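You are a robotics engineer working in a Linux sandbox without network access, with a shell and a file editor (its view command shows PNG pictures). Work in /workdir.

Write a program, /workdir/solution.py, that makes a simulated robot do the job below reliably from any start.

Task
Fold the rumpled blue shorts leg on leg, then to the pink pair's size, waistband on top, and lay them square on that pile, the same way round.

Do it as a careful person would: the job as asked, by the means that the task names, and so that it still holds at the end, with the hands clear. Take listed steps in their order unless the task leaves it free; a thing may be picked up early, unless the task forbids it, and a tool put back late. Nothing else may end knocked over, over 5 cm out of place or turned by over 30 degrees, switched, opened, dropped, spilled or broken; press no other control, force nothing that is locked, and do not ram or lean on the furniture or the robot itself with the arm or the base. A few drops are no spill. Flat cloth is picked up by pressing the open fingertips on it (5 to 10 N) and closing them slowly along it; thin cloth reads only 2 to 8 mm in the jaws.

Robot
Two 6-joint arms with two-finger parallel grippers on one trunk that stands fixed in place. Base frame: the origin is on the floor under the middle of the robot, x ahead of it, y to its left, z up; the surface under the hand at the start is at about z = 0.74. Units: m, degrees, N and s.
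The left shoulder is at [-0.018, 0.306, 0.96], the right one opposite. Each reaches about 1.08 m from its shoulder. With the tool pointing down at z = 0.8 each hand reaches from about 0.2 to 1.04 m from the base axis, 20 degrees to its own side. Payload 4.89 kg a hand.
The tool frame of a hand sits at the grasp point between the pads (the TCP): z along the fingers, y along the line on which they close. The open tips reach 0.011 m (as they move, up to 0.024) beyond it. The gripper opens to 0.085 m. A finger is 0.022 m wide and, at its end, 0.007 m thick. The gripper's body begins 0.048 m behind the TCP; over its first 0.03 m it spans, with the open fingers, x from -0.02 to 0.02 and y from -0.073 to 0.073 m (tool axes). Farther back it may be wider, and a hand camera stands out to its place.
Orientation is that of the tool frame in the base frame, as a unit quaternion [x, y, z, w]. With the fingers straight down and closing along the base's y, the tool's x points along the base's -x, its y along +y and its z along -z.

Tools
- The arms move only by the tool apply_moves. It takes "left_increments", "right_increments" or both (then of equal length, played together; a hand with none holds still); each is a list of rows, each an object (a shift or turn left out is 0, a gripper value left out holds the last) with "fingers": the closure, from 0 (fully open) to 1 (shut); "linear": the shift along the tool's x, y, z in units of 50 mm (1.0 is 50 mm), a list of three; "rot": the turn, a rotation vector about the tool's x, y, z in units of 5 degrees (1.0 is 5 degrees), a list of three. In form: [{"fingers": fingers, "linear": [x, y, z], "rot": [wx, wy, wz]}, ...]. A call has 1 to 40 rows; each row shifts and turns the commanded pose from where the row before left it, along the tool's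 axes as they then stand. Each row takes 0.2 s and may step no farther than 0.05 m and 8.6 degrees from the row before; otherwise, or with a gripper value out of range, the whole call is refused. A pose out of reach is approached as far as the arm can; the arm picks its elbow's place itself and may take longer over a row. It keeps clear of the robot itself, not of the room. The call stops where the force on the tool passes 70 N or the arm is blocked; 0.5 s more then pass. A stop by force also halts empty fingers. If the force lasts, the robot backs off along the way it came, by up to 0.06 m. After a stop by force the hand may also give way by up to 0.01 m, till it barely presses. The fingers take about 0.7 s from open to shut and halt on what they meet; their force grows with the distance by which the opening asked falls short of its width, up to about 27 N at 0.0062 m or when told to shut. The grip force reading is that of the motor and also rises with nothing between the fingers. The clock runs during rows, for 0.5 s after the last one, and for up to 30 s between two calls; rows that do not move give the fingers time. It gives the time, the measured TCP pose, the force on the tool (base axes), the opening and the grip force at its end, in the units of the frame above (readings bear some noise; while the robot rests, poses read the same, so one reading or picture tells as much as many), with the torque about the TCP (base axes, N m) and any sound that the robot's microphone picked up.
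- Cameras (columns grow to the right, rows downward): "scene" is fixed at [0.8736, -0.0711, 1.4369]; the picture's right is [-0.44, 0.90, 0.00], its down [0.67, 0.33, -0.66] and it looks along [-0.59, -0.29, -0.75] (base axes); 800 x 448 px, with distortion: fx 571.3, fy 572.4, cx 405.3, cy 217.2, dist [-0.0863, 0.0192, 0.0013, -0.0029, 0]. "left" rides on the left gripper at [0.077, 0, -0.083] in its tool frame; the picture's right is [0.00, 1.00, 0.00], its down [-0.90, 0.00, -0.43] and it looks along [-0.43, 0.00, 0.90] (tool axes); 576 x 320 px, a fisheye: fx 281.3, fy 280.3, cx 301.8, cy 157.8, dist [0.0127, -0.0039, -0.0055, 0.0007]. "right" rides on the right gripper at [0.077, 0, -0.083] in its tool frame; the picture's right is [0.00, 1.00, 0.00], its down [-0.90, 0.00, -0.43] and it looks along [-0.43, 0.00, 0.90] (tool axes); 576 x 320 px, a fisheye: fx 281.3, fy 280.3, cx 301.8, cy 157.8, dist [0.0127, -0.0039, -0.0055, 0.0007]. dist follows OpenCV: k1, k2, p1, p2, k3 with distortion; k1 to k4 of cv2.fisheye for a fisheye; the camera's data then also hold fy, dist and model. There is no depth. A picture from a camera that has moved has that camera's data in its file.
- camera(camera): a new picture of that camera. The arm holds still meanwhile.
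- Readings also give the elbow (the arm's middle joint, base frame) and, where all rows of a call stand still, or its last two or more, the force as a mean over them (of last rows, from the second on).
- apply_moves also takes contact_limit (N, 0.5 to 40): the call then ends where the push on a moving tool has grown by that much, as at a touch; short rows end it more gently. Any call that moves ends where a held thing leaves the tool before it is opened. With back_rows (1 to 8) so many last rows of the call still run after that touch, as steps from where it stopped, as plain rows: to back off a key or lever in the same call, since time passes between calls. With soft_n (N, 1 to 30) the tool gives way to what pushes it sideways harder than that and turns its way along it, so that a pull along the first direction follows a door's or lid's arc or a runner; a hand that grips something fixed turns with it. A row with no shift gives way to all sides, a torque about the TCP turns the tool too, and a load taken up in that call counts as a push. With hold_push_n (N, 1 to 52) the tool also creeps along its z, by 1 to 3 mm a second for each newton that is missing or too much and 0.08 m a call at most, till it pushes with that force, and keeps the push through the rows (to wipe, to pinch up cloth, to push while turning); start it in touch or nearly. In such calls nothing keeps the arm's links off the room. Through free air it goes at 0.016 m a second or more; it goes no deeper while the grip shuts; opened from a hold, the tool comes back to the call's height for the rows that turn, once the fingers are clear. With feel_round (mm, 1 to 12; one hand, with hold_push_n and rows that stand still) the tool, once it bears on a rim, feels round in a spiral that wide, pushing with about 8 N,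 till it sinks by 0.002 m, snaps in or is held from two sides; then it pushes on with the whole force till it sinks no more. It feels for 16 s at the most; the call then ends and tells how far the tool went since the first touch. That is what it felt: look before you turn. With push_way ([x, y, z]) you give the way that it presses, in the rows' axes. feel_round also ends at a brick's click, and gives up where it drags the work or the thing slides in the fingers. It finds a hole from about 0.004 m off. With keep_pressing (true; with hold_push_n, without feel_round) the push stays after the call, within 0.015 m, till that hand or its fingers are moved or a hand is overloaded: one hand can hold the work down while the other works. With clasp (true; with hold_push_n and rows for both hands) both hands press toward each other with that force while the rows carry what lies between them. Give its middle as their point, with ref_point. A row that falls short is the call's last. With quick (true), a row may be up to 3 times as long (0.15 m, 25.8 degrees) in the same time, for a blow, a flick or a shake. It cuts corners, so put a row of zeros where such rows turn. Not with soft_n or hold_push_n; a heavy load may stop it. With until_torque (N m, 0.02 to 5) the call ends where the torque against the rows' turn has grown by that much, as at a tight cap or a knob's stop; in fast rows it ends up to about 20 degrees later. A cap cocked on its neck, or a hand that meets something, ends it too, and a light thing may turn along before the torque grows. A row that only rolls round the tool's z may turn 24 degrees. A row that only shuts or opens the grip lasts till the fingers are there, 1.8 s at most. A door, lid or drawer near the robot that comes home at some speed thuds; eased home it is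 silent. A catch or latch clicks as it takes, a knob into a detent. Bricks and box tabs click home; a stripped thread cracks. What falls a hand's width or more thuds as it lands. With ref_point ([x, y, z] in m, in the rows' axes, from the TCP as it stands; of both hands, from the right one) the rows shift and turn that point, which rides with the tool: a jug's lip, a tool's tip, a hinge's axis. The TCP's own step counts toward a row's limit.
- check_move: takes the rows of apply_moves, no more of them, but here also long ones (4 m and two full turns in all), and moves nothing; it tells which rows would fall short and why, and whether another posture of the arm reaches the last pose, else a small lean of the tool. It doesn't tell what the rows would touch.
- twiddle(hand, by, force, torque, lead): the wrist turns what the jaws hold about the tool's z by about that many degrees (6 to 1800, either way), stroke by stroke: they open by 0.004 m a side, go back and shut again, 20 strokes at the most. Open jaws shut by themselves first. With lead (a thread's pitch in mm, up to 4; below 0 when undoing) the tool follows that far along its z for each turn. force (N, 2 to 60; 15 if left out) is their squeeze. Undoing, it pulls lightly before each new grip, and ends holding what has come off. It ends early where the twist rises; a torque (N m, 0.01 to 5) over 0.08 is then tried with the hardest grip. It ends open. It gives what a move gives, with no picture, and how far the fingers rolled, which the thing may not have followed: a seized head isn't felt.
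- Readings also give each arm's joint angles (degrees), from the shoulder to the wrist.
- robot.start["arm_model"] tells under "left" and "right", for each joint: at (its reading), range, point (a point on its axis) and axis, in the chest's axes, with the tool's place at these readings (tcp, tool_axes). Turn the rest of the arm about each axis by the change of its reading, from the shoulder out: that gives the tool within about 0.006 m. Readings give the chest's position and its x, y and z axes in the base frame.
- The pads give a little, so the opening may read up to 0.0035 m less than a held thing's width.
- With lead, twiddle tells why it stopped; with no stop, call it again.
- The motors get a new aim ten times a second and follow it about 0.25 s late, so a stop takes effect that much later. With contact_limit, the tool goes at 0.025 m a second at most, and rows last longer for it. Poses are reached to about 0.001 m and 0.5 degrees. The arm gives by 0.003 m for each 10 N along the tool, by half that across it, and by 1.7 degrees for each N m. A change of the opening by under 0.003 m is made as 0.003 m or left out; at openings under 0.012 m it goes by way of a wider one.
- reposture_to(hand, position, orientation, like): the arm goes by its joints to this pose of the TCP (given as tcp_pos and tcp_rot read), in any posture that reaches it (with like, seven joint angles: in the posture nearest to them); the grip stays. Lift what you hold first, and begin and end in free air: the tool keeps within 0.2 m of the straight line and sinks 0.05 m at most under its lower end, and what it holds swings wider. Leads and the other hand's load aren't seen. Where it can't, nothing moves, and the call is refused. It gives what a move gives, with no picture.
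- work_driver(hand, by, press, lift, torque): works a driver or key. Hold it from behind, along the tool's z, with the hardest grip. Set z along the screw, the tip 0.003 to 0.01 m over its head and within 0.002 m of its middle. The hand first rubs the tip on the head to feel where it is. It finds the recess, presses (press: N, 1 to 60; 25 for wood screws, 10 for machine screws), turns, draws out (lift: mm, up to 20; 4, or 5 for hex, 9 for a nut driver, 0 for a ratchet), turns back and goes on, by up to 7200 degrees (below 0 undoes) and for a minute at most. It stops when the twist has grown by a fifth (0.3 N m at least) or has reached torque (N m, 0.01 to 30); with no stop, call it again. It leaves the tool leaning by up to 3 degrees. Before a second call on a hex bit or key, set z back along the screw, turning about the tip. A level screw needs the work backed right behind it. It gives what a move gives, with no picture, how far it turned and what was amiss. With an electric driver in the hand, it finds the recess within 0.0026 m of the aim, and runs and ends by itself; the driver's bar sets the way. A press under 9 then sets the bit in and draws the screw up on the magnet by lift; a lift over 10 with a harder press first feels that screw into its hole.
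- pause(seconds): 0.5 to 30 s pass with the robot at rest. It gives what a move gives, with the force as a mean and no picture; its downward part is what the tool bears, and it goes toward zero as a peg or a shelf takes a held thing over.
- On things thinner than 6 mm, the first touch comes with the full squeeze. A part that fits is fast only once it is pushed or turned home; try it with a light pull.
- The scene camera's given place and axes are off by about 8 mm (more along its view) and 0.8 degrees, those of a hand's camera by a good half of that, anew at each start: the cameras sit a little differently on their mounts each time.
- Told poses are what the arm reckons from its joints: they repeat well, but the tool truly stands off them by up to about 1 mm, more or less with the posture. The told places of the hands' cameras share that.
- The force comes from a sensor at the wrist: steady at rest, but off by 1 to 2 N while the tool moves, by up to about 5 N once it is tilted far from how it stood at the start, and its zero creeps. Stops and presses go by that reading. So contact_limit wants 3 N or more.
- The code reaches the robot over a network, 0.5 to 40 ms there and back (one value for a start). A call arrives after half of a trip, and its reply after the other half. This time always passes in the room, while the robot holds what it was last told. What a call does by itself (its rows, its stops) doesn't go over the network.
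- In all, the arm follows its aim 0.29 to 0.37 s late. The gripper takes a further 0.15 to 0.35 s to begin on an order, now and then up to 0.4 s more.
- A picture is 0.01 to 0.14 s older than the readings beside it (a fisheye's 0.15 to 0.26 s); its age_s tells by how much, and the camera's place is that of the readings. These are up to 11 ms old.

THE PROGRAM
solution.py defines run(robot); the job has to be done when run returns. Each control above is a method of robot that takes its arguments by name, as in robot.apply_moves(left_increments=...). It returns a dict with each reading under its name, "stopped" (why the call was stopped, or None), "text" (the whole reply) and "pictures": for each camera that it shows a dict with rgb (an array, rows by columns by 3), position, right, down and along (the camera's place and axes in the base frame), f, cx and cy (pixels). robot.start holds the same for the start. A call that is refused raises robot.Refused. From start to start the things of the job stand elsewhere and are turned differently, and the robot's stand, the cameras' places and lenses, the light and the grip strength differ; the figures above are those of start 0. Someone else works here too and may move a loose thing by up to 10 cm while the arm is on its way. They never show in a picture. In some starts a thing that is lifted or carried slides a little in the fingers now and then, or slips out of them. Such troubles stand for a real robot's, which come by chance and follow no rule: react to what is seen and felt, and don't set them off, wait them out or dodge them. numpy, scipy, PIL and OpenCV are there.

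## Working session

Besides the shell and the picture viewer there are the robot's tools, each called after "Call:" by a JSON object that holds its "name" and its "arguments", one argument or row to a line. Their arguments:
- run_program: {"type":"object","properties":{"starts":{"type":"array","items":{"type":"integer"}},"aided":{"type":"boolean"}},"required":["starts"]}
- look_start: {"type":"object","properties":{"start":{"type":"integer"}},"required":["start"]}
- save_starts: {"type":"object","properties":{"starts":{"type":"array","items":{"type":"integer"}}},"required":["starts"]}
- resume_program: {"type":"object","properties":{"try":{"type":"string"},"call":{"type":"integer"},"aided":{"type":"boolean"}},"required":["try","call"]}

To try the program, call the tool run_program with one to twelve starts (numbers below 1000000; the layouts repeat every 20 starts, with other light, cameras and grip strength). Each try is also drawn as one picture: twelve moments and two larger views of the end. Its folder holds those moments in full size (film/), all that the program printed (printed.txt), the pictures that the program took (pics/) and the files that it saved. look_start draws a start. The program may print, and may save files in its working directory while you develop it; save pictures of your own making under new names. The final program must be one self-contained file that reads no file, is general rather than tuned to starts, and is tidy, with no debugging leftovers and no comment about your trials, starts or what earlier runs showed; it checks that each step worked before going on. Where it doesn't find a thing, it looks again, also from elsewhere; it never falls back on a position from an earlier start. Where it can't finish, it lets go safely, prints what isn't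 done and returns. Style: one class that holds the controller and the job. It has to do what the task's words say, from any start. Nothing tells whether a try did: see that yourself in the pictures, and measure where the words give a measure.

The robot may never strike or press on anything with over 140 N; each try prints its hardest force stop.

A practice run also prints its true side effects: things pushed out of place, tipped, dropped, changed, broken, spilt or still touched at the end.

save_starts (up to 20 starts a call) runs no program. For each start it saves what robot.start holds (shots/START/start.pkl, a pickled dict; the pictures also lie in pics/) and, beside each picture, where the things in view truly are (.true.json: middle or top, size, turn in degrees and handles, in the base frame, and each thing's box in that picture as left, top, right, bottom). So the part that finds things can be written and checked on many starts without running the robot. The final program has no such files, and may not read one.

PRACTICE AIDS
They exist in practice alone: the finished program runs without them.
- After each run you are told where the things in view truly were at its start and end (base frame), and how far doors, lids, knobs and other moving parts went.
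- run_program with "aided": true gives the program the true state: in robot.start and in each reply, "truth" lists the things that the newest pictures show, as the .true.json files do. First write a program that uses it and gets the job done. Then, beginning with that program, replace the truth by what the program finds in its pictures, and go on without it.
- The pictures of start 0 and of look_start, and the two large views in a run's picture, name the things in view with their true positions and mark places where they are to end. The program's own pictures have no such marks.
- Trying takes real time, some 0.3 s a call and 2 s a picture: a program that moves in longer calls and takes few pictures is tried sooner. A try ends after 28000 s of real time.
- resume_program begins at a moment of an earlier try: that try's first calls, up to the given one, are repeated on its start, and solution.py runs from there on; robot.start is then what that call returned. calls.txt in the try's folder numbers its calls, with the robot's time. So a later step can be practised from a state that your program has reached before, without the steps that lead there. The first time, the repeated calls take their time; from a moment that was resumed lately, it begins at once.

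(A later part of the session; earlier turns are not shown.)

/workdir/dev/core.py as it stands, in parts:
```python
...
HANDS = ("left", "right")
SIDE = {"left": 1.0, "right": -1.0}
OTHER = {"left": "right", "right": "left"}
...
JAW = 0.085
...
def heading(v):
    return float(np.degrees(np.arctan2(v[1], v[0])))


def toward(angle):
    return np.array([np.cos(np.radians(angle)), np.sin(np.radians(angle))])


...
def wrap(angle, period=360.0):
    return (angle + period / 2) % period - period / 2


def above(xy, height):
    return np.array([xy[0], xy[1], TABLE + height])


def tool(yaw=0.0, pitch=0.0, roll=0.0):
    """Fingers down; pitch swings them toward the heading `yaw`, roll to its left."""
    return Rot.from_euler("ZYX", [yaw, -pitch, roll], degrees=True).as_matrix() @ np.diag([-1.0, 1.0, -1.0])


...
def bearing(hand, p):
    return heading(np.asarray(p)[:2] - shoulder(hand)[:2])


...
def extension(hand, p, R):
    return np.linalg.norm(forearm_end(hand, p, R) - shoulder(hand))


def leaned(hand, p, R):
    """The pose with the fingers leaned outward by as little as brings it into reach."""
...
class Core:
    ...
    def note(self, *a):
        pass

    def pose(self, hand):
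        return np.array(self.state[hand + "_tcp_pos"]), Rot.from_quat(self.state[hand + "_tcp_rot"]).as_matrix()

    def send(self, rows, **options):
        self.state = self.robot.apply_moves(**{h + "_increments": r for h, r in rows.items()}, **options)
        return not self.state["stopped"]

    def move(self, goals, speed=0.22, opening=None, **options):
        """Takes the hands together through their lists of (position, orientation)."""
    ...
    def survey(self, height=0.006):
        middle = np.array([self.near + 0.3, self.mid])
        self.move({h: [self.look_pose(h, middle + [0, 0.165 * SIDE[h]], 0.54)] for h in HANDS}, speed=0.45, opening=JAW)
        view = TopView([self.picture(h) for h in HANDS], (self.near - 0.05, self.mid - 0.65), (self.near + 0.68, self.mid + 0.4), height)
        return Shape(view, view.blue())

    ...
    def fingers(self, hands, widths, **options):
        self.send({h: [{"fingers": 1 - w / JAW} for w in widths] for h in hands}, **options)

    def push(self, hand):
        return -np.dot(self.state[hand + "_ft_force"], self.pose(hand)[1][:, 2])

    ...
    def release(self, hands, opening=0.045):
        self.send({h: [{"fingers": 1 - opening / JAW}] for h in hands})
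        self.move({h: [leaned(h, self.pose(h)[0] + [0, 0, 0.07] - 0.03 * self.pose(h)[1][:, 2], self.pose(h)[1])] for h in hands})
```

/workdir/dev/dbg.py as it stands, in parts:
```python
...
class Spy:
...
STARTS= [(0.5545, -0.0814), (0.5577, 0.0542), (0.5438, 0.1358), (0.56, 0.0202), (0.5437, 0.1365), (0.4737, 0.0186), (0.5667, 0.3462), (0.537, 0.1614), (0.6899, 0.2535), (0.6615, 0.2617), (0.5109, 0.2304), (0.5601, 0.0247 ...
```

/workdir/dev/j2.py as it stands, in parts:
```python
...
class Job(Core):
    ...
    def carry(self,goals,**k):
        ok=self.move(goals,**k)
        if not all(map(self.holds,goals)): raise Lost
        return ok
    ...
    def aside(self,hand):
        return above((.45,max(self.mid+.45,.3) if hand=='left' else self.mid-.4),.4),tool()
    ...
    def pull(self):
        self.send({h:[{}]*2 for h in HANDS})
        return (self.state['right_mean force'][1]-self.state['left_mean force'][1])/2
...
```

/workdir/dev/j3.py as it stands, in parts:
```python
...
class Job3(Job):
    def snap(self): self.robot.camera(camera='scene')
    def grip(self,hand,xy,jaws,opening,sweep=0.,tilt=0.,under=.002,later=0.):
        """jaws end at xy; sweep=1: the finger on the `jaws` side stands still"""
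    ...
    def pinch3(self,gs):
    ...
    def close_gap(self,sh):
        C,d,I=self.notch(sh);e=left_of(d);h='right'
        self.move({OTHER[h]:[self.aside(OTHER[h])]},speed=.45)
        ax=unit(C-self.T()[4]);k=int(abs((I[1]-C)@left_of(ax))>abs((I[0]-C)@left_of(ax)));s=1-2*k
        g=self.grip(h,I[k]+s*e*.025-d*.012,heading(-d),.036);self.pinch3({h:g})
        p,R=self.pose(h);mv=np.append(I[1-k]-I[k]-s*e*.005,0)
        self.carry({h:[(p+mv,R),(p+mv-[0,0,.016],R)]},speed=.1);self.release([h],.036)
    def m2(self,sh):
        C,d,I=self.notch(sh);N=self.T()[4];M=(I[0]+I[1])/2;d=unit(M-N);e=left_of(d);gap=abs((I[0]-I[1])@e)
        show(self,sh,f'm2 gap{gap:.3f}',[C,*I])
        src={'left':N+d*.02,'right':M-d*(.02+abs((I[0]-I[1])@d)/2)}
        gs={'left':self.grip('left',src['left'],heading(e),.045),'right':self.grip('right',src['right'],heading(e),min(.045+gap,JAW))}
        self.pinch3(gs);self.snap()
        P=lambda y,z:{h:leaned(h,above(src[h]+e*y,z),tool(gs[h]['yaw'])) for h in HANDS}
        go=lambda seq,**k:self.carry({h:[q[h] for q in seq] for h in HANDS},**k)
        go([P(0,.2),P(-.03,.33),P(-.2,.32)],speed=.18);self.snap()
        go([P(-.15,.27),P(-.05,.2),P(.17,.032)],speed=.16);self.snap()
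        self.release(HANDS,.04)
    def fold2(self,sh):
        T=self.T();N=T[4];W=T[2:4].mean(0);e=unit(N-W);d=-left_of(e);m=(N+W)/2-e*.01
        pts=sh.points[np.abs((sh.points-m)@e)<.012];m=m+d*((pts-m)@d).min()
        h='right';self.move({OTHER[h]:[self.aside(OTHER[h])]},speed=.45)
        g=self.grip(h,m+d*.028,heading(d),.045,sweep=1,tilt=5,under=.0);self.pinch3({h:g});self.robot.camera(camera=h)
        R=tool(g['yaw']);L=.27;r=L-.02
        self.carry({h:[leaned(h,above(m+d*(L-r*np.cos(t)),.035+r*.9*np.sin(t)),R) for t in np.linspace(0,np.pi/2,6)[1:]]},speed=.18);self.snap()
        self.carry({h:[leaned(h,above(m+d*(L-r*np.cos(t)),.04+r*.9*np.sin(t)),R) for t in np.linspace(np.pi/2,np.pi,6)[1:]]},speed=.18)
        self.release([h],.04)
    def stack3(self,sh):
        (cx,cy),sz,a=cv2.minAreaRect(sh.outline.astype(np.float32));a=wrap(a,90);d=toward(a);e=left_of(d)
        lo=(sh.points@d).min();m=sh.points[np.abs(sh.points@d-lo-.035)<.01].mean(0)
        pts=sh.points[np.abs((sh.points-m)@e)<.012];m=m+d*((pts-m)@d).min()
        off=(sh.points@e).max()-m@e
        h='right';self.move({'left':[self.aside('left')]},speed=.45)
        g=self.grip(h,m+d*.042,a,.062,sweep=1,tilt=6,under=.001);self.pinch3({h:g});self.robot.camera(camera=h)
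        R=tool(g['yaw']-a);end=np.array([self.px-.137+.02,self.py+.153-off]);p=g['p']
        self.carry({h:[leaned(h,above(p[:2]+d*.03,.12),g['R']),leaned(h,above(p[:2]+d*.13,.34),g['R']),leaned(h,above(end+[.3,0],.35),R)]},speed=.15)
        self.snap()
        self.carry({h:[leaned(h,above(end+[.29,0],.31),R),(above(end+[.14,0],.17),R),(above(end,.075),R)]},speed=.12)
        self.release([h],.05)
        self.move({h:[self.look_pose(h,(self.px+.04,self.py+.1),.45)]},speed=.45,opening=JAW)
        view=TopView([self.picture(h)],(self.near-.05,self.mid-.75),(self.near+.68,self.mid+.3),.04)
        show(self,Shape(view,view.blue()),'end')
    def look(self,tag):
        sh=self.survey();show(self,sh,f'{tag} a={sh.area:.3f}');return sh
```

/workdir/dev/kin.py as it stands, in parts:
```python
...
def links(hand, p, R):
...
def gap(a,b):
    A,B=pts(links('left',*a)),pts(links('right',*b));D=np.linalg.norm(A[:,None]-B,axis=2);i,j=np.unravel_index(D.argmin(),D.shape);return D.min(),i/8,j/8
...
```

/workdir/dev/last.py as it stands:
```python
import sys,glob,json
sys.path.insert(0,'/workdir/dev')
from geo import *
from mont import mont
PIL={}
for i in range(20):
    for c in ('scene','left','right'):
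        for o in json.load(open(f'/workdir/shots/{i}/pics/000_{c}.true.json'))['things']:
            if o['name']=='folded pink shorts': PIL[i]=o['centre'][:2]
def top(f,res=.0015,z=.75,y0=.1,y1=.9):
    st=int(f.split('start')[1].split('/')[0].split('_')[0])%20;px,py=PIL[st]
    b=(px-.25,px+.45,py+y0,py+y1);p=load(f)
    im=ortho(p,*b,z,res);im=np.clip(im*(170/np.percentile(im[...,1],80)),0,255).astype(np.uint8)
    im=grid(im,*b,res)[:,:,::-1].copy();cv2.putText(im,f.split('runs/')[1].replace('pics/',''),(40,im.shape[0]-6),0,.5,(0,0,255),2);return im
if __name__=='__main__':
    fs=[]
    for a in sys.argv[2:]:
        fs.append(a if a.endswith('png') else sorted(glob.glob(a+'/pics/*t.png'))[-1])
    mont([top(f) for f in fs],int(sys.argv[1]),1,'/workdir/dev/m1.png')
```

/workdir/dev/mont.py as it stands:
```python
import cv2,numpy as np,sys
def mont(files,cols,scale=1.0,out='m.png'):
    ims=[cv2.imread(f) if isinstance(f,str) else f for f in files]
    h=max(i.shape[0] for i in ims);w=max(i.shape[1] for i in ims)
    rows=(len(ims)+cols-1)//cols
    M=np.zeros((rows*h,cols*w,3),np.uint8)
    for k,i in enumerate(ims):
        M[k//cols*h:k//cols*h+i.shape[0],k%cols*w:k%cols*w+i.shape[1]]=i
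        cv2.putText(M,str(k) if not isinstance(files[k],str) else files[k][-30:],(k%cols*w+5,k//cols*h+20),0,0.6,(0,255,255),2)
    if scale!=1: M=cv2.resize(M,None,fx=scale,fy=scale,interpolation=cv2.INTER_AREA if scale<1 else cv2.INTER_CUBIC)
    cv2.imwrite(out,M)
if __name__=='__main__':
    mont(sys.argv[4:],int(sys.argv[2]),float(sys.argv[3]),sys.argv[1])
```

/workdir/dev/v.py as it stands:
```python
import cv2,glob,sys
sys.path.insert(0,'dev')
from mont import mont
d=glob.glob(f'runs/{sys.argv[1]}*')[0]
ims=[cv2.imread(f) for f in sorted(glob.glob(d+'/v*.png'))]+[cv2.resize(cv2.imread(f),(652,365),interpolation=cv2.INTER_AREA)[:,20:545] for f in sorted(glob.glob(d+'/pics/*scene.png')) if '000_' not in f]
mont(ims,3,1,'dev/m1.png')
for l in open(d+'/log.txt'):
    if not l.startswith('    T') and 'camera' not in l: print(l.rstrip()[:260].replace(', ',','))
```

```bash
cd /workdir/dev && grep PIL last.py | head -2 && cat > t1.py <<'E'
from kin import *
PIL={0:(.522,-.766),1:(.422,-.566),2:(.472,-.566),3:(.522,-.666),5:(.572,-.716),6:(.422,-.366),7:(.622,-.466),9:(.572,-.416),11:(.572,-.666),12:(.522,-.466),13:(.472,-.416),14:(.422,-.616),16:(.422,-.666),18:(.722,-.466),19:(.472,-.666)}
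def G(h,xy,jaws,z=0):
    b=bearing(h,xy);yaw=b+wrap(jaws+90-b,180)
    for pitch in range(0,60,2):
        R=tool(yaw,pitch);p=above(xy,z+.011*np.sin(np.radians(pitch)))-.023*R[:,2]
        if extension(h,p,R)<.80: break
    return (p,R),pitch
for k,(px,py) in PIL.items():
    o=[]
    for phi in(0,-15,-30,15,30):
        N=np.array([max(px-.21+.03+.18*abs(np.sin(np.radians(phi))),.33),py+.5-.24*np.sin(np.radians(phi))]);M=N+.44*toward(phi)
        for hh in (['right','left'] if phi==0 else ['right'] if phi<0 else ['left']):
            g={hh:G(hh,M,phi+90),OTHER[hh]:G(OTHER[hh],N,phi+90)};u={hh:G(hh,M,phi+90,.25),OTHER[hh]:G(OTHER[hh],N,phi+90,.25)}
            o.append(f"{phi:3d}{hh[0]} p{g[hh][1]:2d} {gap(g['left'][0],g['right'][0])[0]:.2f}/{gap(u['left'][0],u['right'][0])[0]:.2f}")
    print(f'{k:2d}',px,py,' | '.join(o))
E
python3 t1.py
```

```text
PIL={}
            if o['name']=='folded pink shorts': PIL[i]=o['centre'][:2]
 0 0.522 -0.766   0r p 0 0.15/0.07 |   0l p32 0.24/0.20 | -15r p 0 0.20/0.12 | -30r p 0 0.26/0.20 |  15l p40 0.23/0.19 |  30l p38 0.26/0.21
 1 0.422 -0.566   0r p 0 0.22/0.15 |   0l p 0 0.24/0.21 | -15r p 0 0.29/0.24 | -30r p 0 0.36/0.33 |  15l p 0 0.34/0.30 |  30l p 0 0.36/0.36
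 2 0.472 -0.566   0r p 0 0.22/0.15 |   0l p 0 0.24/0.21 | -15r p 0 0.28/0.23 | -30r p 0 0.36/0.32 |  15l p 0 0.33/0.30 |  30l p 0 0.36/0.36
 3 0.522 -0.666   0r p 0 0.18/0.10 |   0l p 6 0.26/0.28 | -15r p 0 0.23/0.17 | -30r p 0 0.31/0.26 |  15l p 6 0.34/0.28 |  30l p 0 0.36/0.32
 5 0.572 -0.716   0r p 0 0.17/0.07 |   0l p32 0.23/0.20 | -15r p 0 0.21/0.14 | -30r p 0 0.28/0.23 |  15l p40 0.22/0.19 |  30l p42 0.24/0.20
 6 0.422 -0.366   0r p 0 0.25/0.25 |   0l p 0 0.19/0.11 | -15r p 0 0.35/0.34 | -30r p 0 0.36/0.36 |  15l p 0 0.25/0.20 |  30l p 0 0.32/0.29
 7 0.622 -0.466   0r p 8 0.19/0.21 |   0l p 0 0.16/0.17 | -15r p12 0.28/0.26 | -30r p 6 0.35/0.28 |  15l p 4 0.24/0.25 |  30l p 0 0.33/0.31
 9 0.572 -0.416   0r p 4 0.22/0.23 |   0l p 0 0.19/0.13 | -15r p 6 0.30/0.28 | -30r p 0 0.36/0.32 |  15l p 0 0.25/0.21 |  30l p 0 0.33/0.30
11 0.572 -0.666   0r p 0 0.18/0.09 |   0l p18 0.26/0.24 | -15r p 0 0.22/0.17 | -30r p 0 0.30/0.26 |  15l p22 0.28/0.23 |  30l p16 0.32/0.25
12 0.522 -0.466   0r p 0 0.23/0.19 |   0l p 0 0.22/0.16 | -15r p 0 0.30/0.28 | -30r p 0 0.36/0.36 |  15l p 0 0.29/0.24 |  30l p 0 0.36/0.33
13 0.472 -0.416   0r p 0 0.25/0.22 |   0l p 0 0.21/0.14 | -15r p 0 0.34/0.31 | -30r p 0 0.36/0.36 |  15l p 0 0.28/0.23 |  30l p 0 0.35/0.31
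14 0.422 -0.616   0r p 0 0.20/0.12 |   0l p 0 0.25/0.25 | -15r p 0 0.26/0.21 | -30r p 0 0.33/0.30 |  15l p 0 0.35/0.33 |  30l p 0 0.36/0.36
16 0.422 -0.666   0r p 0 0.18/0.10 |   0l p 4 0.26/0.28 | -15r p 0 0.23/0.18 | -30r p 0 0.30/0.27 |  15l p 0 0.36/0.34 |  30l p 0 0.36/0.36
18 0.722 -0.466   0r p36 0.21/0.19 |   0l p24 0.18/0.18 | -15r p58 0.17/0.17 | -30r p58 0.18/0.18 |  15l p34 0.22/0.20 |  30l p36 0.23/0.20
19 0.472 -0.666   0r p 0 0.18/0.10 |   0l p 4 0.26/0.28 | -15r p 0 0.23/0.18 | -30r p 0 0.31/0.27 |  15l p 0 0.36/0.33 |  30l p 0 0.36/0.36
```

```bash
cd /workdir
python3 - <<'E'
import re
s=open('dev/j3.py').read()
a=s.index("        src={'left':N+d*.02");b=s.index("    def fold2")
s=s[:a]+'''        hh='left' if M[1]<.05 else 'right';wh=OTHER[hh];turn=wrap(90*SIDE[hh]-heading(d))
        src={wh:N+d*.02,hh:M-d*(.02+abs((I[0]-I[1])@d)/2)}
        gs={wh:self.grip(wh,src[wh],heading(e),.04,later=turn),hh:self.grip(hh,src[hh],heading(e),min(.04+gap,JAW),later=turn)}
        self.pinch3(gs)
        c0=(src[wh]+src[hh])/2;w0=np.linalg.norm(src[hh]-src[wh])
        P=lambda c,z,t=1,w=w0:{h:leaned(h,above(c+toward(heading(src[hh]-src[wh])+turn*t)*w/2*(1 if h==hh else -1),z),tool(gs[h]['yaw']+turn*t)) for h in HANDS}
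        go=lambda seq,**k:self.carry({h:[q[h] for q in seq] for h in HANDS},**k)
        u=np.array([-SIDE[hh],0.]);c1=np.array([max(self.near+.28,.54),self.mid]);a=c1-u*.18
        go([P(c0,.15,0),P(c0,.27,.1),P(c0,.33,.3),P(c0*.7+a*.3,.33,.55),P(c0*.4+a*.6,.33,.8),P(a,.33)],speed=.18)
        w=w0
        while w<w0+.04:
            f=self.pull();self.note('pull',f,w)
            if f>2: break
            w+=.008;go([P(a,.33,1,w)])
        self.snap()
        go([P(a+u*.05,.27,1,w),P(a+u*.15,.2,1,w),P(a+u*.37,.032,1,w)],speed=.16);self.snap()
        self.release(HANDS,.04)
'''+s[b:]
s=s.replace("h='right';self.move({OTHER[h]:[self.aside(OTHER[h])]},speed=.45)\n        g=self.grip(h,m+d*.028","h='right';self.d=d;self.move({OTHER[h]:[self.aside(OTHER[h])]},speed=.45)\n        g=self.grip(h,m+d*.028")
s=s.replace("a=wrap(a,90);d=toward(a)","a=heading(self.d)+wrap(a-heading(self.d),90);d=toward(a)").replace("sweep=1,tilt=6,under=.001)","sweep=1,tilt=6,under=.001,later=-a)")
open('dev/j3.py','w').write(s)
E
cat > dev/e7.py <<'E'
def run(robot):
    robot=Spy(robot);j=Job3(robot)
    j.px,j.py=.472,-.566
    j.near,j.mid=j.px-.21,j.py+.50
    j.close_gap(j.survey())
    j.m2(j.survey())
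    sh=j.look('leg')
    if not .09<sh.area<.13: return
    j.fold2(sh)
    j.stack3(j.look('folded'))
E
cat dev/core.py dev/dbg.py dev/j2.py dev/j3.py dev/e7.py > solution.py
```

```text
(no output)
```

Call:
{"name": "resume_program", "arguments": {
  "try": "010_start2",
  "call": 69,
  "aided": true
}}

```text
start 2: the program crashed; ended at 220 s after 53 calls; force stops 0; side effects: none; picture: runs/012_start2/film.png
truly, at the start (base frame, m): blue shorts middle [0.498, -0.071, 0.762], its own corners (two of the hem, then the upper outer ends) [[0.49, -0.089, 0.741], [0.55, 0.008, 0.741], [0.418, -0.067, 0.778], [0.595, -0.037, 0.741]], the middle of its top edge [0.542, -0.026, 0.741], 28% lying open; white miniature middle [0.519, 0.307, 0.768], turned -84.0 degrees; orange miniature middle [0.583, 0.307, 0.768], turned -95.0 degrees; teal miniature middle [0.455, 0.307, 0.768], turned -86.0 degrees; folded pink shorts middle [0.472, -0.566, 0.764], turned -89.0 degrees; red miniature middle [0.519, 0.371, 0.768], turned -89.0 degrees; blue miniature middle [0.583, 0.371, 0.768], turned -87.0 degrees; purple miniature middle [0.455, 0.371, 0.768], turned -91.0 degrees; folded grey shorts middle [0.454, -0.58, 0.748], turned -91.0 degrees; ribboned lid middle [0.352, 0.37, 0.769], turned 0.0 degrees; pink miniature middle [0.519, 0.435, 0.768], turned -94.0 degrees; green miniature middle [0.583, 0.435, 0.768], turned -92.0 degrees; yellow miniature middle [0.455, 0.435, 0.768], turned -96.0 degrees
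truly, at the end (base frame, m): blue shorts middle [0.68, -0.495, 0.765], its own corners (two of the hem, then the upper outer ends) [[0.77, -0.359, 0.742], [0.616, -0.297, 0.742], [0.59, -0.657, 0.767], [0.613, -0.486, 0.763]], the middle of its top edge [0.569, -0.468, 0.781], 33% lying open; purple miniature middle [0.455, 0.371, 0.768], turned -91.0 degrees; ribboned lid middle [0.352, 0.37, 0.769], turned 0.0 degrees; yellow miniature middle [0.455, 0.435, 0.768], turned -96.0 degrees; red miniature middle [0.519, 0.371, 0.768], turned -89.0 degrees; folded pink shorts middle [0.472, -0.566, 0.764], turned -89.0 degrees; teal miniature middle [0.455, 0.307, 0.768], turned -86.0 degrees; pink miniature middle [0.519, 0.435, 0.768], turned -94.0 degrees; white miniature middle [0.519, 0.307, 0.768], turned -84.0 degrees; folded grey shorts middle [0.454, -0.58, 0.748], turned -91.0 degrees; blue miniature middle [0.583, 0.371, 0.768], turned -87.0 degrees; green miniature middle [0.583, 0.435, 0.768], turned -92.0 degrees; orange miniature middle [0.583, 0.307, 0.768], turned -95.0 degrees
Traceback (most recent call last):
  File "solution.py", line 570, in run
    j.stack3(j.look('folded'))
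    ~~~~~~~~^^^^^^^^^^^^^^^^^^
  File "solution.py", line 552, in stack3
    self.carry({h:[leaned(h,above(p[:2]+d*.03,.12),g['R']),leaned(h,above(p[:2]+d*.13,.34),g['R']),leaned(h,above(end+[.3,0],.35),R)]},speed=.15)
    ~~~~~~~~~~^^^^^^^^^^^^^^^^^^^^^^^^^^^^^^^^^^^^^^^^^^^^^^^^^^^^^^^^^^^^^^^^^^^^^^^^^^^^^^^^^^^^^^^^^^^^^^^^^^^^^^^^^^^^^^^^^^^^^^^^^^^^^^^^^^^
  File "solution.py", line 293, in carry
    if not all(map(self.holds,goals)): raise Lost
                                       ^^^^^^^^^^
<run_path>.Lost
```

```bash
cd /workdir && python3 dev/v.py 012
```

```text
[1 t=120.0 r=1] left=1 right=1 quick=True | l [0.578,0.099,1.176] F[-0.4,-0.2,-0.1] w85.0 g0 | r [0.578,-0.231,1.176] F[-0.2,0.9,0.1] w84.6 g0
[4 t=121.8 r=5] left=4 quick=True | l [0.449,0.384,1.14] F[0.4,-0.6,-0.1] w85.0 g0
[5 t=123.8 r=7] right=7 quick=True | r [0.792,-0.105,0.794] F[0.2,0.7,1.5] w35.9 g0
[6 t=125.0 r=11] right=3 | r [0.792,-0.103,0.765] F[-0.8,0.9,2.8] w35.9 g0
[7 t=126.4 r=16] right=4 hold_push_n=7 | r [0.792,-0.103,0.765] F[-0.6,0.0,6.0] w36.3 g1
[8 t=136.7 r=50] right=16 | r [0.792,-0.103,0.782] F[-0.6,0.2,-0.3] w2.0 g24
[9 t=138.5 r=56] right=6 | r [0.787,-0.022,0.771] F[-0.3,-1.6,6.6] w2.3 g24
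[10 t=140.6 r=63] right=1 | r [0.787,-0.022,0.772] F[-0.2,0.0,-0.1] w36.3 g0
[11 t=141.8 r=66] right=3 | r [0.787,-0.022,0.867] F[-0.5,-0.1,0.0] w36.3 g0
[12 t=143.8 r=67] left=6 right=6 quick=True | l [0.577,0.098,1.176] F[0.0,-0.5,0.0] w85.0 g0 | r [0.577,-0.233,1.175] F[-0.1,1.0,0.5] w85.0 g0
[15 t=145.9 r=71] right=7 left=7 quick=True | l [0.809,-0.031,0.785] F[0.5,-0.9,0.1] w85.0 g0 | r [0.366,-0.055,0.795] F[0.0,0.3,0.6] w40.6 g0
[16 t=147.3 r=76] right=4 left=4 | l [0.808,-0.031,0.753] F[-0.6,0.6,4.1] w85.0 g0 | r [0.365,-0.056,0.765] F[-0.2,0.1,4.0] w40.6 g0
[17 t=159.3 r=126] right=24 left=24 | l [0.808,-0.03,0.785] F[-0.5,-0.6,-0.3] w4.7 g2 | r [0.365,-0.056,0.785] F[-0.2,0.4,-0.4] w8.6 g9
  # weak
[18 t=160.1 r=130] right=1 left=1 | l [0.808,-0.03,0.784] F[-0.2,-0.6,0.0] w4.7 g2 | r [0.365,-0.056,0.785] F[-0.4,0.3,-0.5] w8.6 g9
[19 t=165.4 r=148] left=22 right=22 | l [0.72,0.154,1.07] F[-0.2,-0.9,-0.6] w2.7 g24 | r [0.721,-0.287,1.072] F[-0.5,0.6,-0.9] w8.6 g9
[20 t=166.4 r=150] left=2 right=2 | l [0.72,0.154,1.069] F[0.2,-0.7,-0.6] w2.7 g24 | r [0.722,-0.287,1.072] F[-0.5,1.0,-1.0] w8.6 g9
  # pull 0.81 0.44359663918289577
[21 t=167.2 r=152] left=1 right=1 | l [0.722,0.16,1.07] F[0.0,-1.8,-0.8] w2.7 g24 | r [0.722,-0.292,1.07] F[-0.1,1.5,-0.9] w8.6 g9
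[22 t=168.3 r=156] left=2 right=2 | l [0.722,0.16,1.07] F[-0.3,-1.5,-0.7] w2.7 g24 | r [0.722,-0.292,1.07] F[0.2,1.4,-0.9] w8.6 g9
  # pull 1.495 0.4515966391828958
[23 t=169.1 r=159] left=1 right=1 | l [0.722,0.164,1.071] F[-0.3,-2.3,-1.1] w2.7 g23 | r [0.721,-0.296,1.07] F[-0.2,2.1,-1.0] w8.6 g9
[24 t=170.1 r=162] left=2 right=2 | l [0.722,0.164,1.07] F[0.1,-2.4,-0.3] w2.7 g24 | r [0.721,-0.295,1.07] F[-0.3,1.8,-0.9] w8.6 g10
  # pull 2.135 0.4595966391828958
[26 t=174.0 r=179] left=16 right=16 | l [0.352,0.162,0.773] F[1.3,-1.5,2.4] w2.7 g24 | r [0.354,-0.293,0.77] F[0.6,0.9,0.2] w8.6 g9
[28 t=175.6 r=187] left=1 right=1 | l [0.353,0.162,0.772] F[0.6,-0.4,0.3] w41.0 g0 | r [0.354,-0.293,0.77] F[0.6,0.1,0.2] w40.6 g0
[29 t=176.8 r=190] left=3 right=3 | l [0.352,0.162,0.872] F[0.1,-0.9,-0.4] w41.0 g0 | r [0.354,-0.293,0.87] F[-0.2,-0.1,-0.4] w40.6 g0
[30 t=179.5 r=192] left=6 right=6 quick=True | l [0.578,0.098,1.175] F[-0.1,-0.1,0.0] w85.0 g0 | r [0.577,-0.229,1.176] F[0.5,0.8,0.8] w85.0 g0
[33 t=181.0 r=195] left=4 quick=True | l [0.45,0.384,1.139] F[0.3,-0.3,1.2] w85.0 g0
[34 t=183.9 r=197] right=7 quick=True | r [0.355,-0.015,0.793] F[-0.1,-0.3,0.5] w45.2 g0
[35 t=185.1 r=201] right=3 | r [0.356,-0.016,0.764] F[-0.5,-1.6,3.6] w45.2 g0
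[36 t=190.2 r=221] right=18 | r [0.373,-0.031,0.784] F[-0.2,-0.3,-0.5] w2.3 g24
[38 t=193.6 r=236] right=14 | r [0.551,-0.197,1.0] F[-0.1,0.6,-1.8] w2.3 g24
[40 t=197.2 r=252] right=14 | r [0.734,-0.366,0.779] F[-0.8,0.3,0.3] w2.3 g24
[41 t=198.6 r=257] right=1 | r [0.734,-0.366,0.779] F[-0.3,-0.1,0.1] w40.6 g0
[42 t=199.8 r=263] right=3 | r [0.734,-0.365,0.879] F[-0.2,0.3,-0.7] w40.6 g0
[43 t=202.3 r=265] left=5 right=5 quick=True | l [0.578,0.101,1.176] F[0.4,-0.3,0.4] w85.0 g0 | r [0.58,-0.23,1.176] F[0.4,0.8,0.7] w85.0 g0
[46 t=204.0 r=269] left=4 quick=True | l [0.451,0.383,1.14] F[0.3,-0.5,-0.5] w85.0 g0
[47 t=206.0 r=272] right=7 quick=True | r [0.487,-0.319,0.792] F[0.1,0.0,0.5] w62.0 g0
[48 t=207.2 r=277] right=3 | r [0.488,-0.319,0.762] F[-0.1,0.4,1.9] w62.4 g0
[49 t=208.6 r=282] right=4 hold_push_n=7 | r [0.488,-0.319,0.762] F[-0.1,0.1,6.1] w62.4 g1
[50 t=213.2 r=300] right=20 | r [0.518,-0.319,0.781] F[0.0,0.1,-0.7] w7.0 g4
  # weak
[51 t=214.1 r=303] right=1 | r [0.518,-0.319,0.781] F[-0.2,0.1,-0.6] w7.0 g3
[53 t=219.8 r=329] right=25 | r [0.655,-0.654,1.088] F[0.1,0.5,-0.1] w0.0 g16 stopped in row 25 (right hand): the held thing left the tool; the commanded pose is now the measured one
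```

View /workdir/dev/m1.png

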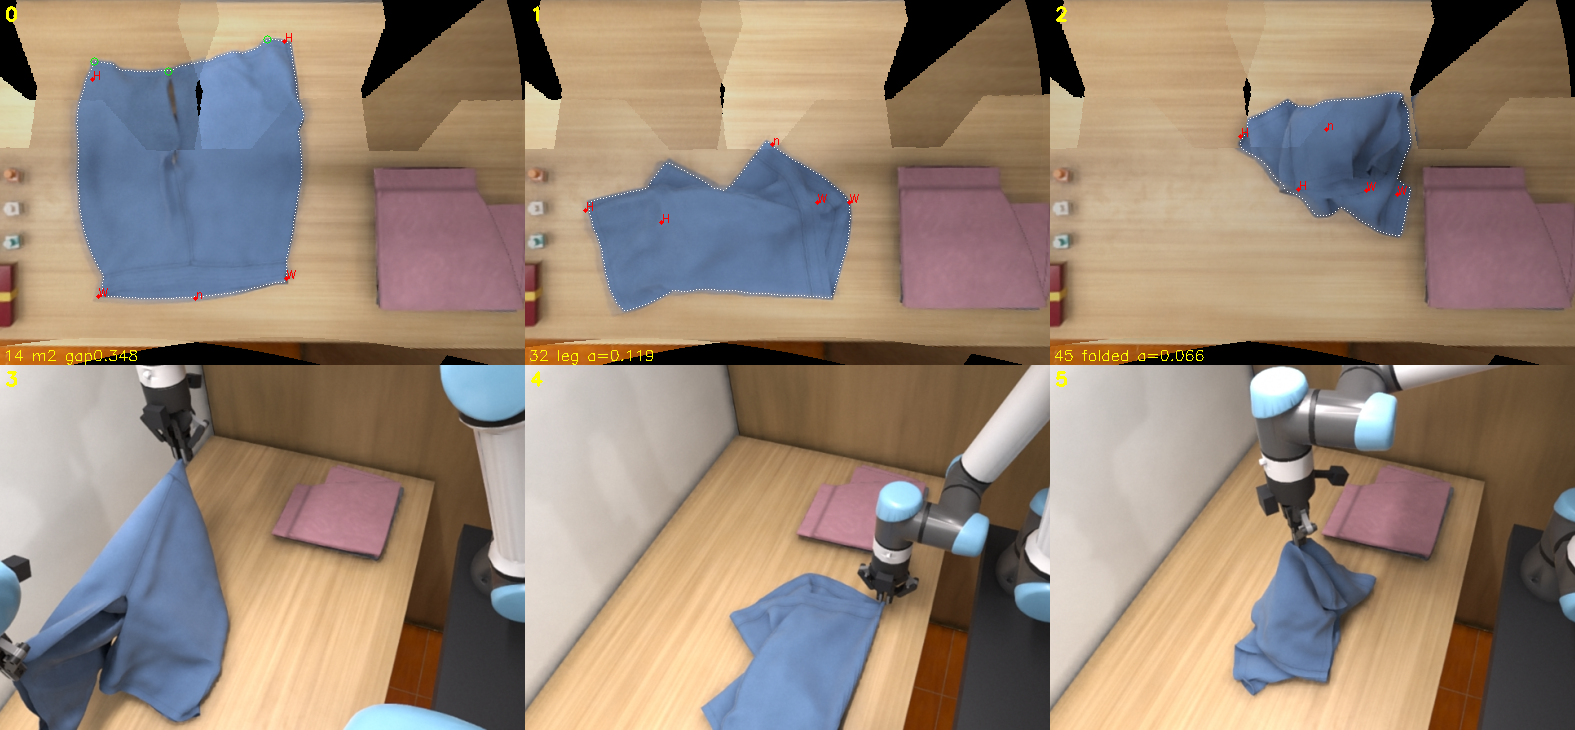

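```bash
cd /workdir && cat > dev/e8.py <<'E'
def run(robot):
    robot=Spy(robot);j=Job3(robot)
    c=np.array(robot.truth['centre'][:2]);out=open('g.txt','w',buffering=1)
    k=STARTS.index(tuple(robot.start['left_tcp_pos'][:2]))
    t0=[0]
    def S(tag):
        s=j.state;print(f"{tag}({s['time']-t0[0]:.1f})",*[f"{s[h+'_grip_width']*1000:.1f}/{s[h+'_grip_force']:.0f}" for h in HANDS],end=' | ',file=out);t0[0]=s['time']
    j.fingers(HANDS,[0]);S('empty');print(file=out)
    for n in range(4):
        prof='ABCD'[(n+k)%4]
        P={h:c+[-.06+.04*n,.085*SIDE[h]] for h in HANDS};R={h:tool(-90*SIDE[h],10) for h in HANDS}
        j.move({h:[(above(P[h],.11),R[h])] for h in HANDS},speed=.45,opening=.05)
        j.move({h:[(above(P[h],.029),R[h])] for h in HANDS},speed=.12)
        j.send({h:[{}]*4 for h in HANDS},hold_push_n=7);t0[0]=j.state['time']
        print(prof,[round(j.push(h)) for h in HANDS],end=' ',file=out)
        if prof=='A': j.fingers(HANDS,[.04,.03,.022,.014,0])
        if prof=='B': j.fingers(HANDS,[0])
        if prof=='C': j.fingers(HANDS,[.035,.02,.012])
        if prof=='D': j.fingers(HANDS,[.035,.02,.007])
        S('close')
        up=lambda z:j.move({h:[(j.pose(h)[0]+[0,0,z],R[h])] for h in HANDS},speed=.05)
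        if prof in 'CD':
            up(.003);j.fingers(HANDS,[0]);S('shut')
        up(.02);S('lift')
        j.send({h:[{'fingers':1-.004/JAW,'linear':[0,0,-.01]},{'fingers':1.,'linear':[0,0,-.01]},{},{}] for h in HANDS});S('r4')
        j.send({h:[{'fingers':1-(j.state[h+'_grip_width']+.003)/JAW},{'fingers':1.}] for h in HANDS});S('rw')
        up(.05);S('lift')
        print(file=out)
        j.fingers(HANDS,[.05])
E
cat dev/core.py dev/dbg.py dev/j2.py dev/j3.py dev/e8.py > solution.py
```

```text
(no output)
```

Call:
{"name": "run_program", "arguments": {
  "starts": [1,2,7,8,9,12],
  "aided": true
}}

```text
start 1: the program ran to its end; ended at 84 s after 41 calls; force stops 0; side effects: none; picture: runs/013_start1/film.png
truly, at the start (base frame, m): blue shorts middle [0.495, -0.09, 0.762], its own corners (two of the hem, then the upper outer ends) [[0.492, -0.109, 0.741], [0.53, -0.002, 0.741], [0.416, -0.102, 0.778], [0.584, -0.036, 0.741]], the middle of its top edge [0.53, -0.036, 0.741], 28% lying open; folded pink shorts middle [0.422, -0.566, 0.764], turned -89.0 degrees; folded grey shorts middle [0.404, -0.58, 0.748], turned -91.0 degrees; orange miniature middle [0.533, 0.307, 0.768], turned -95.0 degrees; white miniature middle [0.469, 0.307, 0.768], turned -84.0 degrees; teal miniature middle [0.405, 0.307, 0.768], turned -86.0 degrees; blue miniature middle [0.533, 0.371, 0.768], turned -87.0 degrees; red miniature middle [0.469, 0.371, 0.768], turned -89.0 degrees
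truly, at the end (base frame, m): blue shorts middle [0.497, -0.087, 0.758], its own corners (two of the hem, then the upper outer ends) [[0.489, -0.109, 0.741], [0.537, -0.024, 0.741], [0.407, -0.059, 0.756], [0.589, -0.051, 0.741]], the middle of its top edge [0.547, -0.036, 0.752], 28% lying open; orange miniature middle [0.533, 0.307, 0.768], turned -95.0 degrees; white miniature middle [0.469, 0.307, 0.768], turned -84.0 degrees; teal miniature middle [0.405, 0.307, 0.768], turned -86.0 degrees; blue miniature middle [0.533, 0.371, 0.768], turned -87.0 degrees; red miniature middle [0.469, 0.371, 0.768], turned -89.0 degrees; folded pink shorts middle [0.422, -0.566, 0.764], turned -89.0 degrees; purple miniature middle [0.405, 0.371, 0.768], turned -91.0 degrees; folded grey shorts middle [0.404, -0.58, 0.748], turned -91.0 degrees; green miniature middle [0.533, 0.435, 0.768], turned -92.0 degrees

start 2: the program ran to its end; ended at 84 s after 41 calls; force stops 0; side effects: none; picture: runs/013_start2/film.png
truly, at the start (base frame, m): blue shorts middle [0.498, -0.071, 0.762], its own corners (two of the hem, then the upper outer ends) [[0.49, -0.089, 0.741], [0.55, 0.008, 0.741], [0.418, -0.067, 0.778], [0.595, -0.037, 0.741]], the middle of its top edge [0.542, -0.026, 0.741], 28% lying open; white miniature middle [0.519, 0.307, 0.768], turned -84.0 degrees; orange miniature middle [0.583, 0.307, 0.768], turned -95.0 degrees; teal miniature middle [0.455, 0.307, 0.768], turned -86.0 degrees; folded pink shorts middle [0.472, -0.566, 0.764], turned -89.0 degrees; red miniature middle [0.519, 0.371, 0.768], turned -89.0 degrees; blue miniature middle [0.583, 0.371, 0.768], turned -87.0 degrees; purple miniature middle [0.455, 0.371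, 0.768], turned -91.0 degrees; folded grey shorts middle [0.454, -0.58, 0.748], turned -91.0 degrees; ribboned lid middle [0.352, 0.37, 0.769], turned 0.0 degrees; pink miniature middle [0.519, 0.435, 0.768], turned -94.0 degrees; green miniature middle [0.583, 0.435, 0.768], turned -92.0 degrees; yellow miniature middle [0.455, 0.435, 0.768], turned -96.0 degrees
truly, at the end (base frame, m): blue shorts middle [0.506, -0.068, 0.758], its own corners (two of the hem, then the upper outer ends) [[0.493, -0.092, 0.741], [0.553, -0.013, 0.741], [0.423, -0.03, 0.757], [0.608, -0.04, 0.741]], the middle of its top edge [0.558, -0.014, 0.756], 29% lying open; orange miniature middle [0.583, 0.307, 0.768], turned -95.0 degrees; white miniature middle [0.519, 0.307, 0.768], turned -84.0 degrees; teal miniature middle [0.455, 0.307, 0.768], turned -86.0 degrees; blue miniature middle [0.583, 0.371, 0.768], turned -87.0 degrees; red miniature middle [0.519, 0.371, 0.768], turned -89.0 degrees; purple miniature middle [0.455, 0.371, 0.768], turned -91.0 degrees; folded pink shorts middle [0.472, -0.566, 0.764], turned -89.0 degrees; ribboned lid middle [0.352, 0.37, 0.769], turned 0.0 degrees; folded grey shorts middle [0.454, -0.58, 0.748], turned -91.0 degrees; green miniature middle [0.583, 0.435, 0.768], turned -92.0 degrees; pink miniature middle [0.519, 0.435, 0.768], turned -94.0 degrees; yellow miniature middle [0.455, 0.435, 0.768], turned -96.0 degrees

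start 7: the program ran to its end; ended at 83 s after 41 calls; force stops 0; side effects: none; picture: runs/013_start7/film.png
truly, at the start (base frame, m): blue shorts middle [0.664, 0.021, 0.762], its own corners (two of the hem, then the upper outer ends) [[0.653, 0.005, 0.741], [0.731, 0.088, 0.741], [0.587, 0.042, 0.778], [0.767, 0.034, 0.741]], the middle of its top edge [0.717, 0.056, 0.741], 28% lying open; folded pink shorts middle [0.622, -0.466, 0.764], turned -89.0 degrees; folded grey shorts middle [0.604, -0.481, 0.748], turned -91.0 degrees; teal miniature middle [0.605, 0.407, 0.768], turned -86.0 degrees; white miniature middle [0.669, 0.407, 0.768], turned -84.0 degrees; ribboned lid middle [0.502, 0.47, 0.769], turned 0.0 degrees; orange miniature middle [0.733, 0.407, 0.768], turned -95.0 degrees; purple miniature middle [0.605, 0.471, 0.768], turned -91.0 degrees
truly, at the end (base frame, m): blue shorts middle [0.695, 0.005, 0.759], its own corners (two of the hem, then the upper outer ends) [[0.725, -0.014, 0.751], [0.756, 0.065, 0.741], [0.608, 0.054, 0.752], [0.781, 0.012, 0.741]], the middle of its top edge [0.737, 0.052, 0.744], 27% lying open; orange miniature middle [0.733, 0.407, 0.768], turned -95.0 degrees; white miniature middle [0.669, 0.407, 0.768], turned -84.0 degrees; teal miniature middle [0.605, 0.407, 0.768], turned -86.0 degrees; blue miniature middle [0.733, 0.471, 0.768], turned -87.0 degrees; red miniature middle [0.669, 0.471, 0.768], turned -89.0 degrees; purple miniature middle [0.605, 0.471, 0.768], turned -91.0 degrees; folded pink shorts middle [0.622, -0.466, 0.764], turned -89.0 degrees; folded grey shorts middle [0.604, -0.481, 0.748], turned -91.0 degrees; ribboned lid middle [0.502, 0.47, 0.769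], turned 0.0 degrees; green miniature middle [0.733, 0.535, 0.768], turned -92.0 degrees; pink miniature middle [0.669, 0.535, 0.768], turned -94.0 degrees

start 8: the program ran to its end; ended at 97 s after 41 calls; force stops 0; side effects: none; picture: runs/013_start8/film.png
truly, at the start (base frame, m): blue shorts middle [0.671, -0.003, 0.762], its own corners (two of the hem, then the upper outer ends) [[0.668, -0.022, 0.741], [0.706, 0.085, 0.741], [0.592, -0.015, 0.778], [0.76, 0.051, 0.741]], the middle of its top edge [0.705, 0.051, 0.741], 28% lying open; white miniature middle [0.669, 0.407, 0.768], turned -84.0 degrees; orange miniature middle [0.733, 0.407, 0.768], turned -95.0 degrees; teal miniature middle [0.605, 0.407, 0.768], turned -86.0 degrees; folded pink shorts middle [0.622, -0.466, 0.764], turned -89.0 degrees; red miniature middle [0.669, 0.471, 0.768], turned -89.0 degrees; blue miniature middle [0.733, 0.471, 0.768], turned -87.0 degrees; folded grey shorts middle [0.604, -0.481, 0.748], turned -91.0 degrees; purple miniature middle [0.605, 0.471, 0.768], turned -91.0 degrees; ribboned lid middle [0.502, 0.47, 0.769], turned 0.0 degrees; pink miniature middle [0.669, 0.535, 0.768], turned -94.0 degrees; green miniature middle [0.733, 0.535, 0.768], turned -92.0 degrees; yellow miniature middle [0.605, 0.535, 0.768], turned -96.0 degrees
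truly, at the end (base frame, m): blue shorts middle [0.673, 0.0, 0.758], its own corners (two of the hem, then the upper outer ends) [[0.663, -0.021, 0.741], [0.717, 0.059, 0.742], [0.583, 0.03, 0.756], [0.77, 0.034, 0.741]], the middle of its top edge [0.726, 0.055, 0.752], 28% lying open; orange miniature middle [0.733, 0.407, 0.768], turned -95.0 degrees; white miniature middle [0.669, 0.407, 0.768], turned -84.0 degrees; teal miniature middle [0.605, 0.407, 0.768], turned -86.0 degrees; folded pink shorts middle [0.622, -0.466, 0.764], turned -89.0 degrees; blue miniature middle [0.733, 0.471, 0.768], turned -87.0 degrees; folded grey shorts middle [0.604, -0.481, 0.748], turned -91.0 degrees; red miniature middle [0.669, 0.471, 0.768], turned -89.0 degrees; purple miniature middle [0.605, 0.471, 0.768], turned -91.0 degrees

start 9: the program ran to its end; ended at 94 s after 41 calls; force stops 0; side effects: none; picture: runs/013_start9/film.png
truly, at the start (base frame, m): blue shorts middle [0.622, 0.051, 0.762], its own corners (two of the hem, then the upper outer ends) [[0.622, 0.031, 0.741], [0.645, 0.142, 0.741], [0.546, 0.028, 0.778], [0.703, 0.115, 0.741]], the middle of its top edge [0.649, 0.108, 0.741], 28% lying open; folded pink shorts middle [0.572, -0.416, 0.764], turned -89.0 degrees; orange miniature middle [0.683, 0.457, 0.768], turned -95.0 degrees; folded grey shorts middle [0.554, -0.431, 0.748], turned -91.0 degrees; white miniature middle [0.619, 0.457, 0.768], turned -84.0 degrees; teal miniature middle [0.555, 0.457, 0.768], turned -86.0 degrees; blue miniature middle [0.683, 0.521, 0.768], turned -87.0 degrees; red miniature middle [0.619, 0.521, 0.768], turned -89.0 degrees; purple miniature middle [0.555, 0.521, 0.768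], turned -91.0 degrees; green miniature middle [0.683, 0.585, 0.768], turned -92.0 degrees; ribboned lid middle [0.452, 0.52, 0.769], turned 0.0 degrees; pink miniature middle [0.619, 0.585, 0.768], turned -94.0 degrees; yellow miniature middle [0.555, 0.585, 0.768], turned -96.0 degrees
truly, at the end (base frame, m): blue shorts middle [0.631, 0.056, 0.757], its own corners (two of the hem, then the upper outer ends) [[0.629, 0.035, 0.741], [0.668, 0.125, 0.744], [0.536, 0.064, 0.759], [0.711, 0.106, 0.741]], the middle of its top edge [0.675, 0.107, 0.755], 28% lying open; orange miniature middle [0.683, 0.457, 0.768], turned -95.0 degrees; white miniature middle [0.619, 0.457, 0.768], turned -84.0 degrees; teal miniature middle [0.555, 0.457, 0.768], turned -86.0 degrees; blue miniature middle [0.683, 0.521, 0.768], turned -87.0 degrees; folded pink shorts middle [0.572, -0.416, 0.764], turned -89.0 degrees; red miniature middle [0.619, 0.521, 0.768], turned -89.0 degrees; folded grey shorts middle [0.554, -0.431, 0.748], turned -91.0 degrees; purple miniature middle [0.555, 0.521, 0.768], turned -91.0 degrees

start 12: the program ran to its end; ended at 82 s after 41 calls; force stops 0; side effects: none; picture: runs/013_start12/film.png
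truly, at the start (base frame, m): blue shorts middle [0.546, 0.003, 0.762], its own corners (two of the hem, then the upper outer ends) [[0.544, -0.017, 0.741], [0.574, 0.093, 0.741], [0.469, -0.016, 0.778], [0.63, 0.063, 0.741]], the middle of its top edge [0.576, 0.059, 0.741], 28% lying open; white miniature middle [0.569, 0.407, 0.768], turned -84.0 degrees; teal miniature middle [0.505, 0.407, 0.768], turned -86.0 degrees; orange miniature middle [0.633, 0.407, 0.768], turned -95.0 degrees; red miniature middle [0.569, 0.471, 0.768], turned -89.0 degrees; purple miniature middle [0.505, 0.471, 0.768], turned -91.0 degrees; blue miniature middle [0.633, 0.471, 0.768], turned -87.0 degrees; folded pink shorts middle [0.522, -0.466, 0.764], turned -89.0 degrees; ribboned lid middle [0.402, 0.47, 0.769], turned 0.0 degrees; folded grey shorts middle [0.504, -0.481, 0.748], turned -91.0 degrees; pink miniature middle [0.569, 0.535, 0.768], turned -94.0 degrees; yellow miniature middle [0.505, 0.535, 0.768], turned -96.0 degrees; green miniature middle [0.633, 0.535, 0.768], turned -92.0 degrees
truly, at the end (base frame, m): blue shorts middle [0.573, 0.0, 0.758], its own corners (two of the hem, then the upper outer ends) [[0.578, -0.017, 0.741], [0.621, 0.067, 0.748], [0.481, 0.02, 0.758], [0.652, 0.03, 0.741]], the middle of its top edge [0.617, 0.042, 0.757], 27% lying open; orange miniature middle [0.633, 0.407, 0.768], turned -95.0 degrees; white miniature middle [0.569, 0.407, 0.768], turned -84.0 degrees; teal miniature middle [0.505, 0.407, 0.768], turned -86.0 degrees; folded pink shorts middle [0.522, -0.466, 0.764], turned -89.0 degrees; blue miniature middle [0.633, 0.471, 0.768], turned -87.0 degrees; red miniature middle [0.569, 0.471, 0.768], turned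 -89.0 degrees; folded grey shorts middle [0.504, -0.481, 0.748], turned -91.0 degrees; purple miniature middle [0.505, 0.471, 0.768], turned -91.0 degrees; ribboned lid middle [0.402, 0.47, 0.769], turned 0.0 degrees
```

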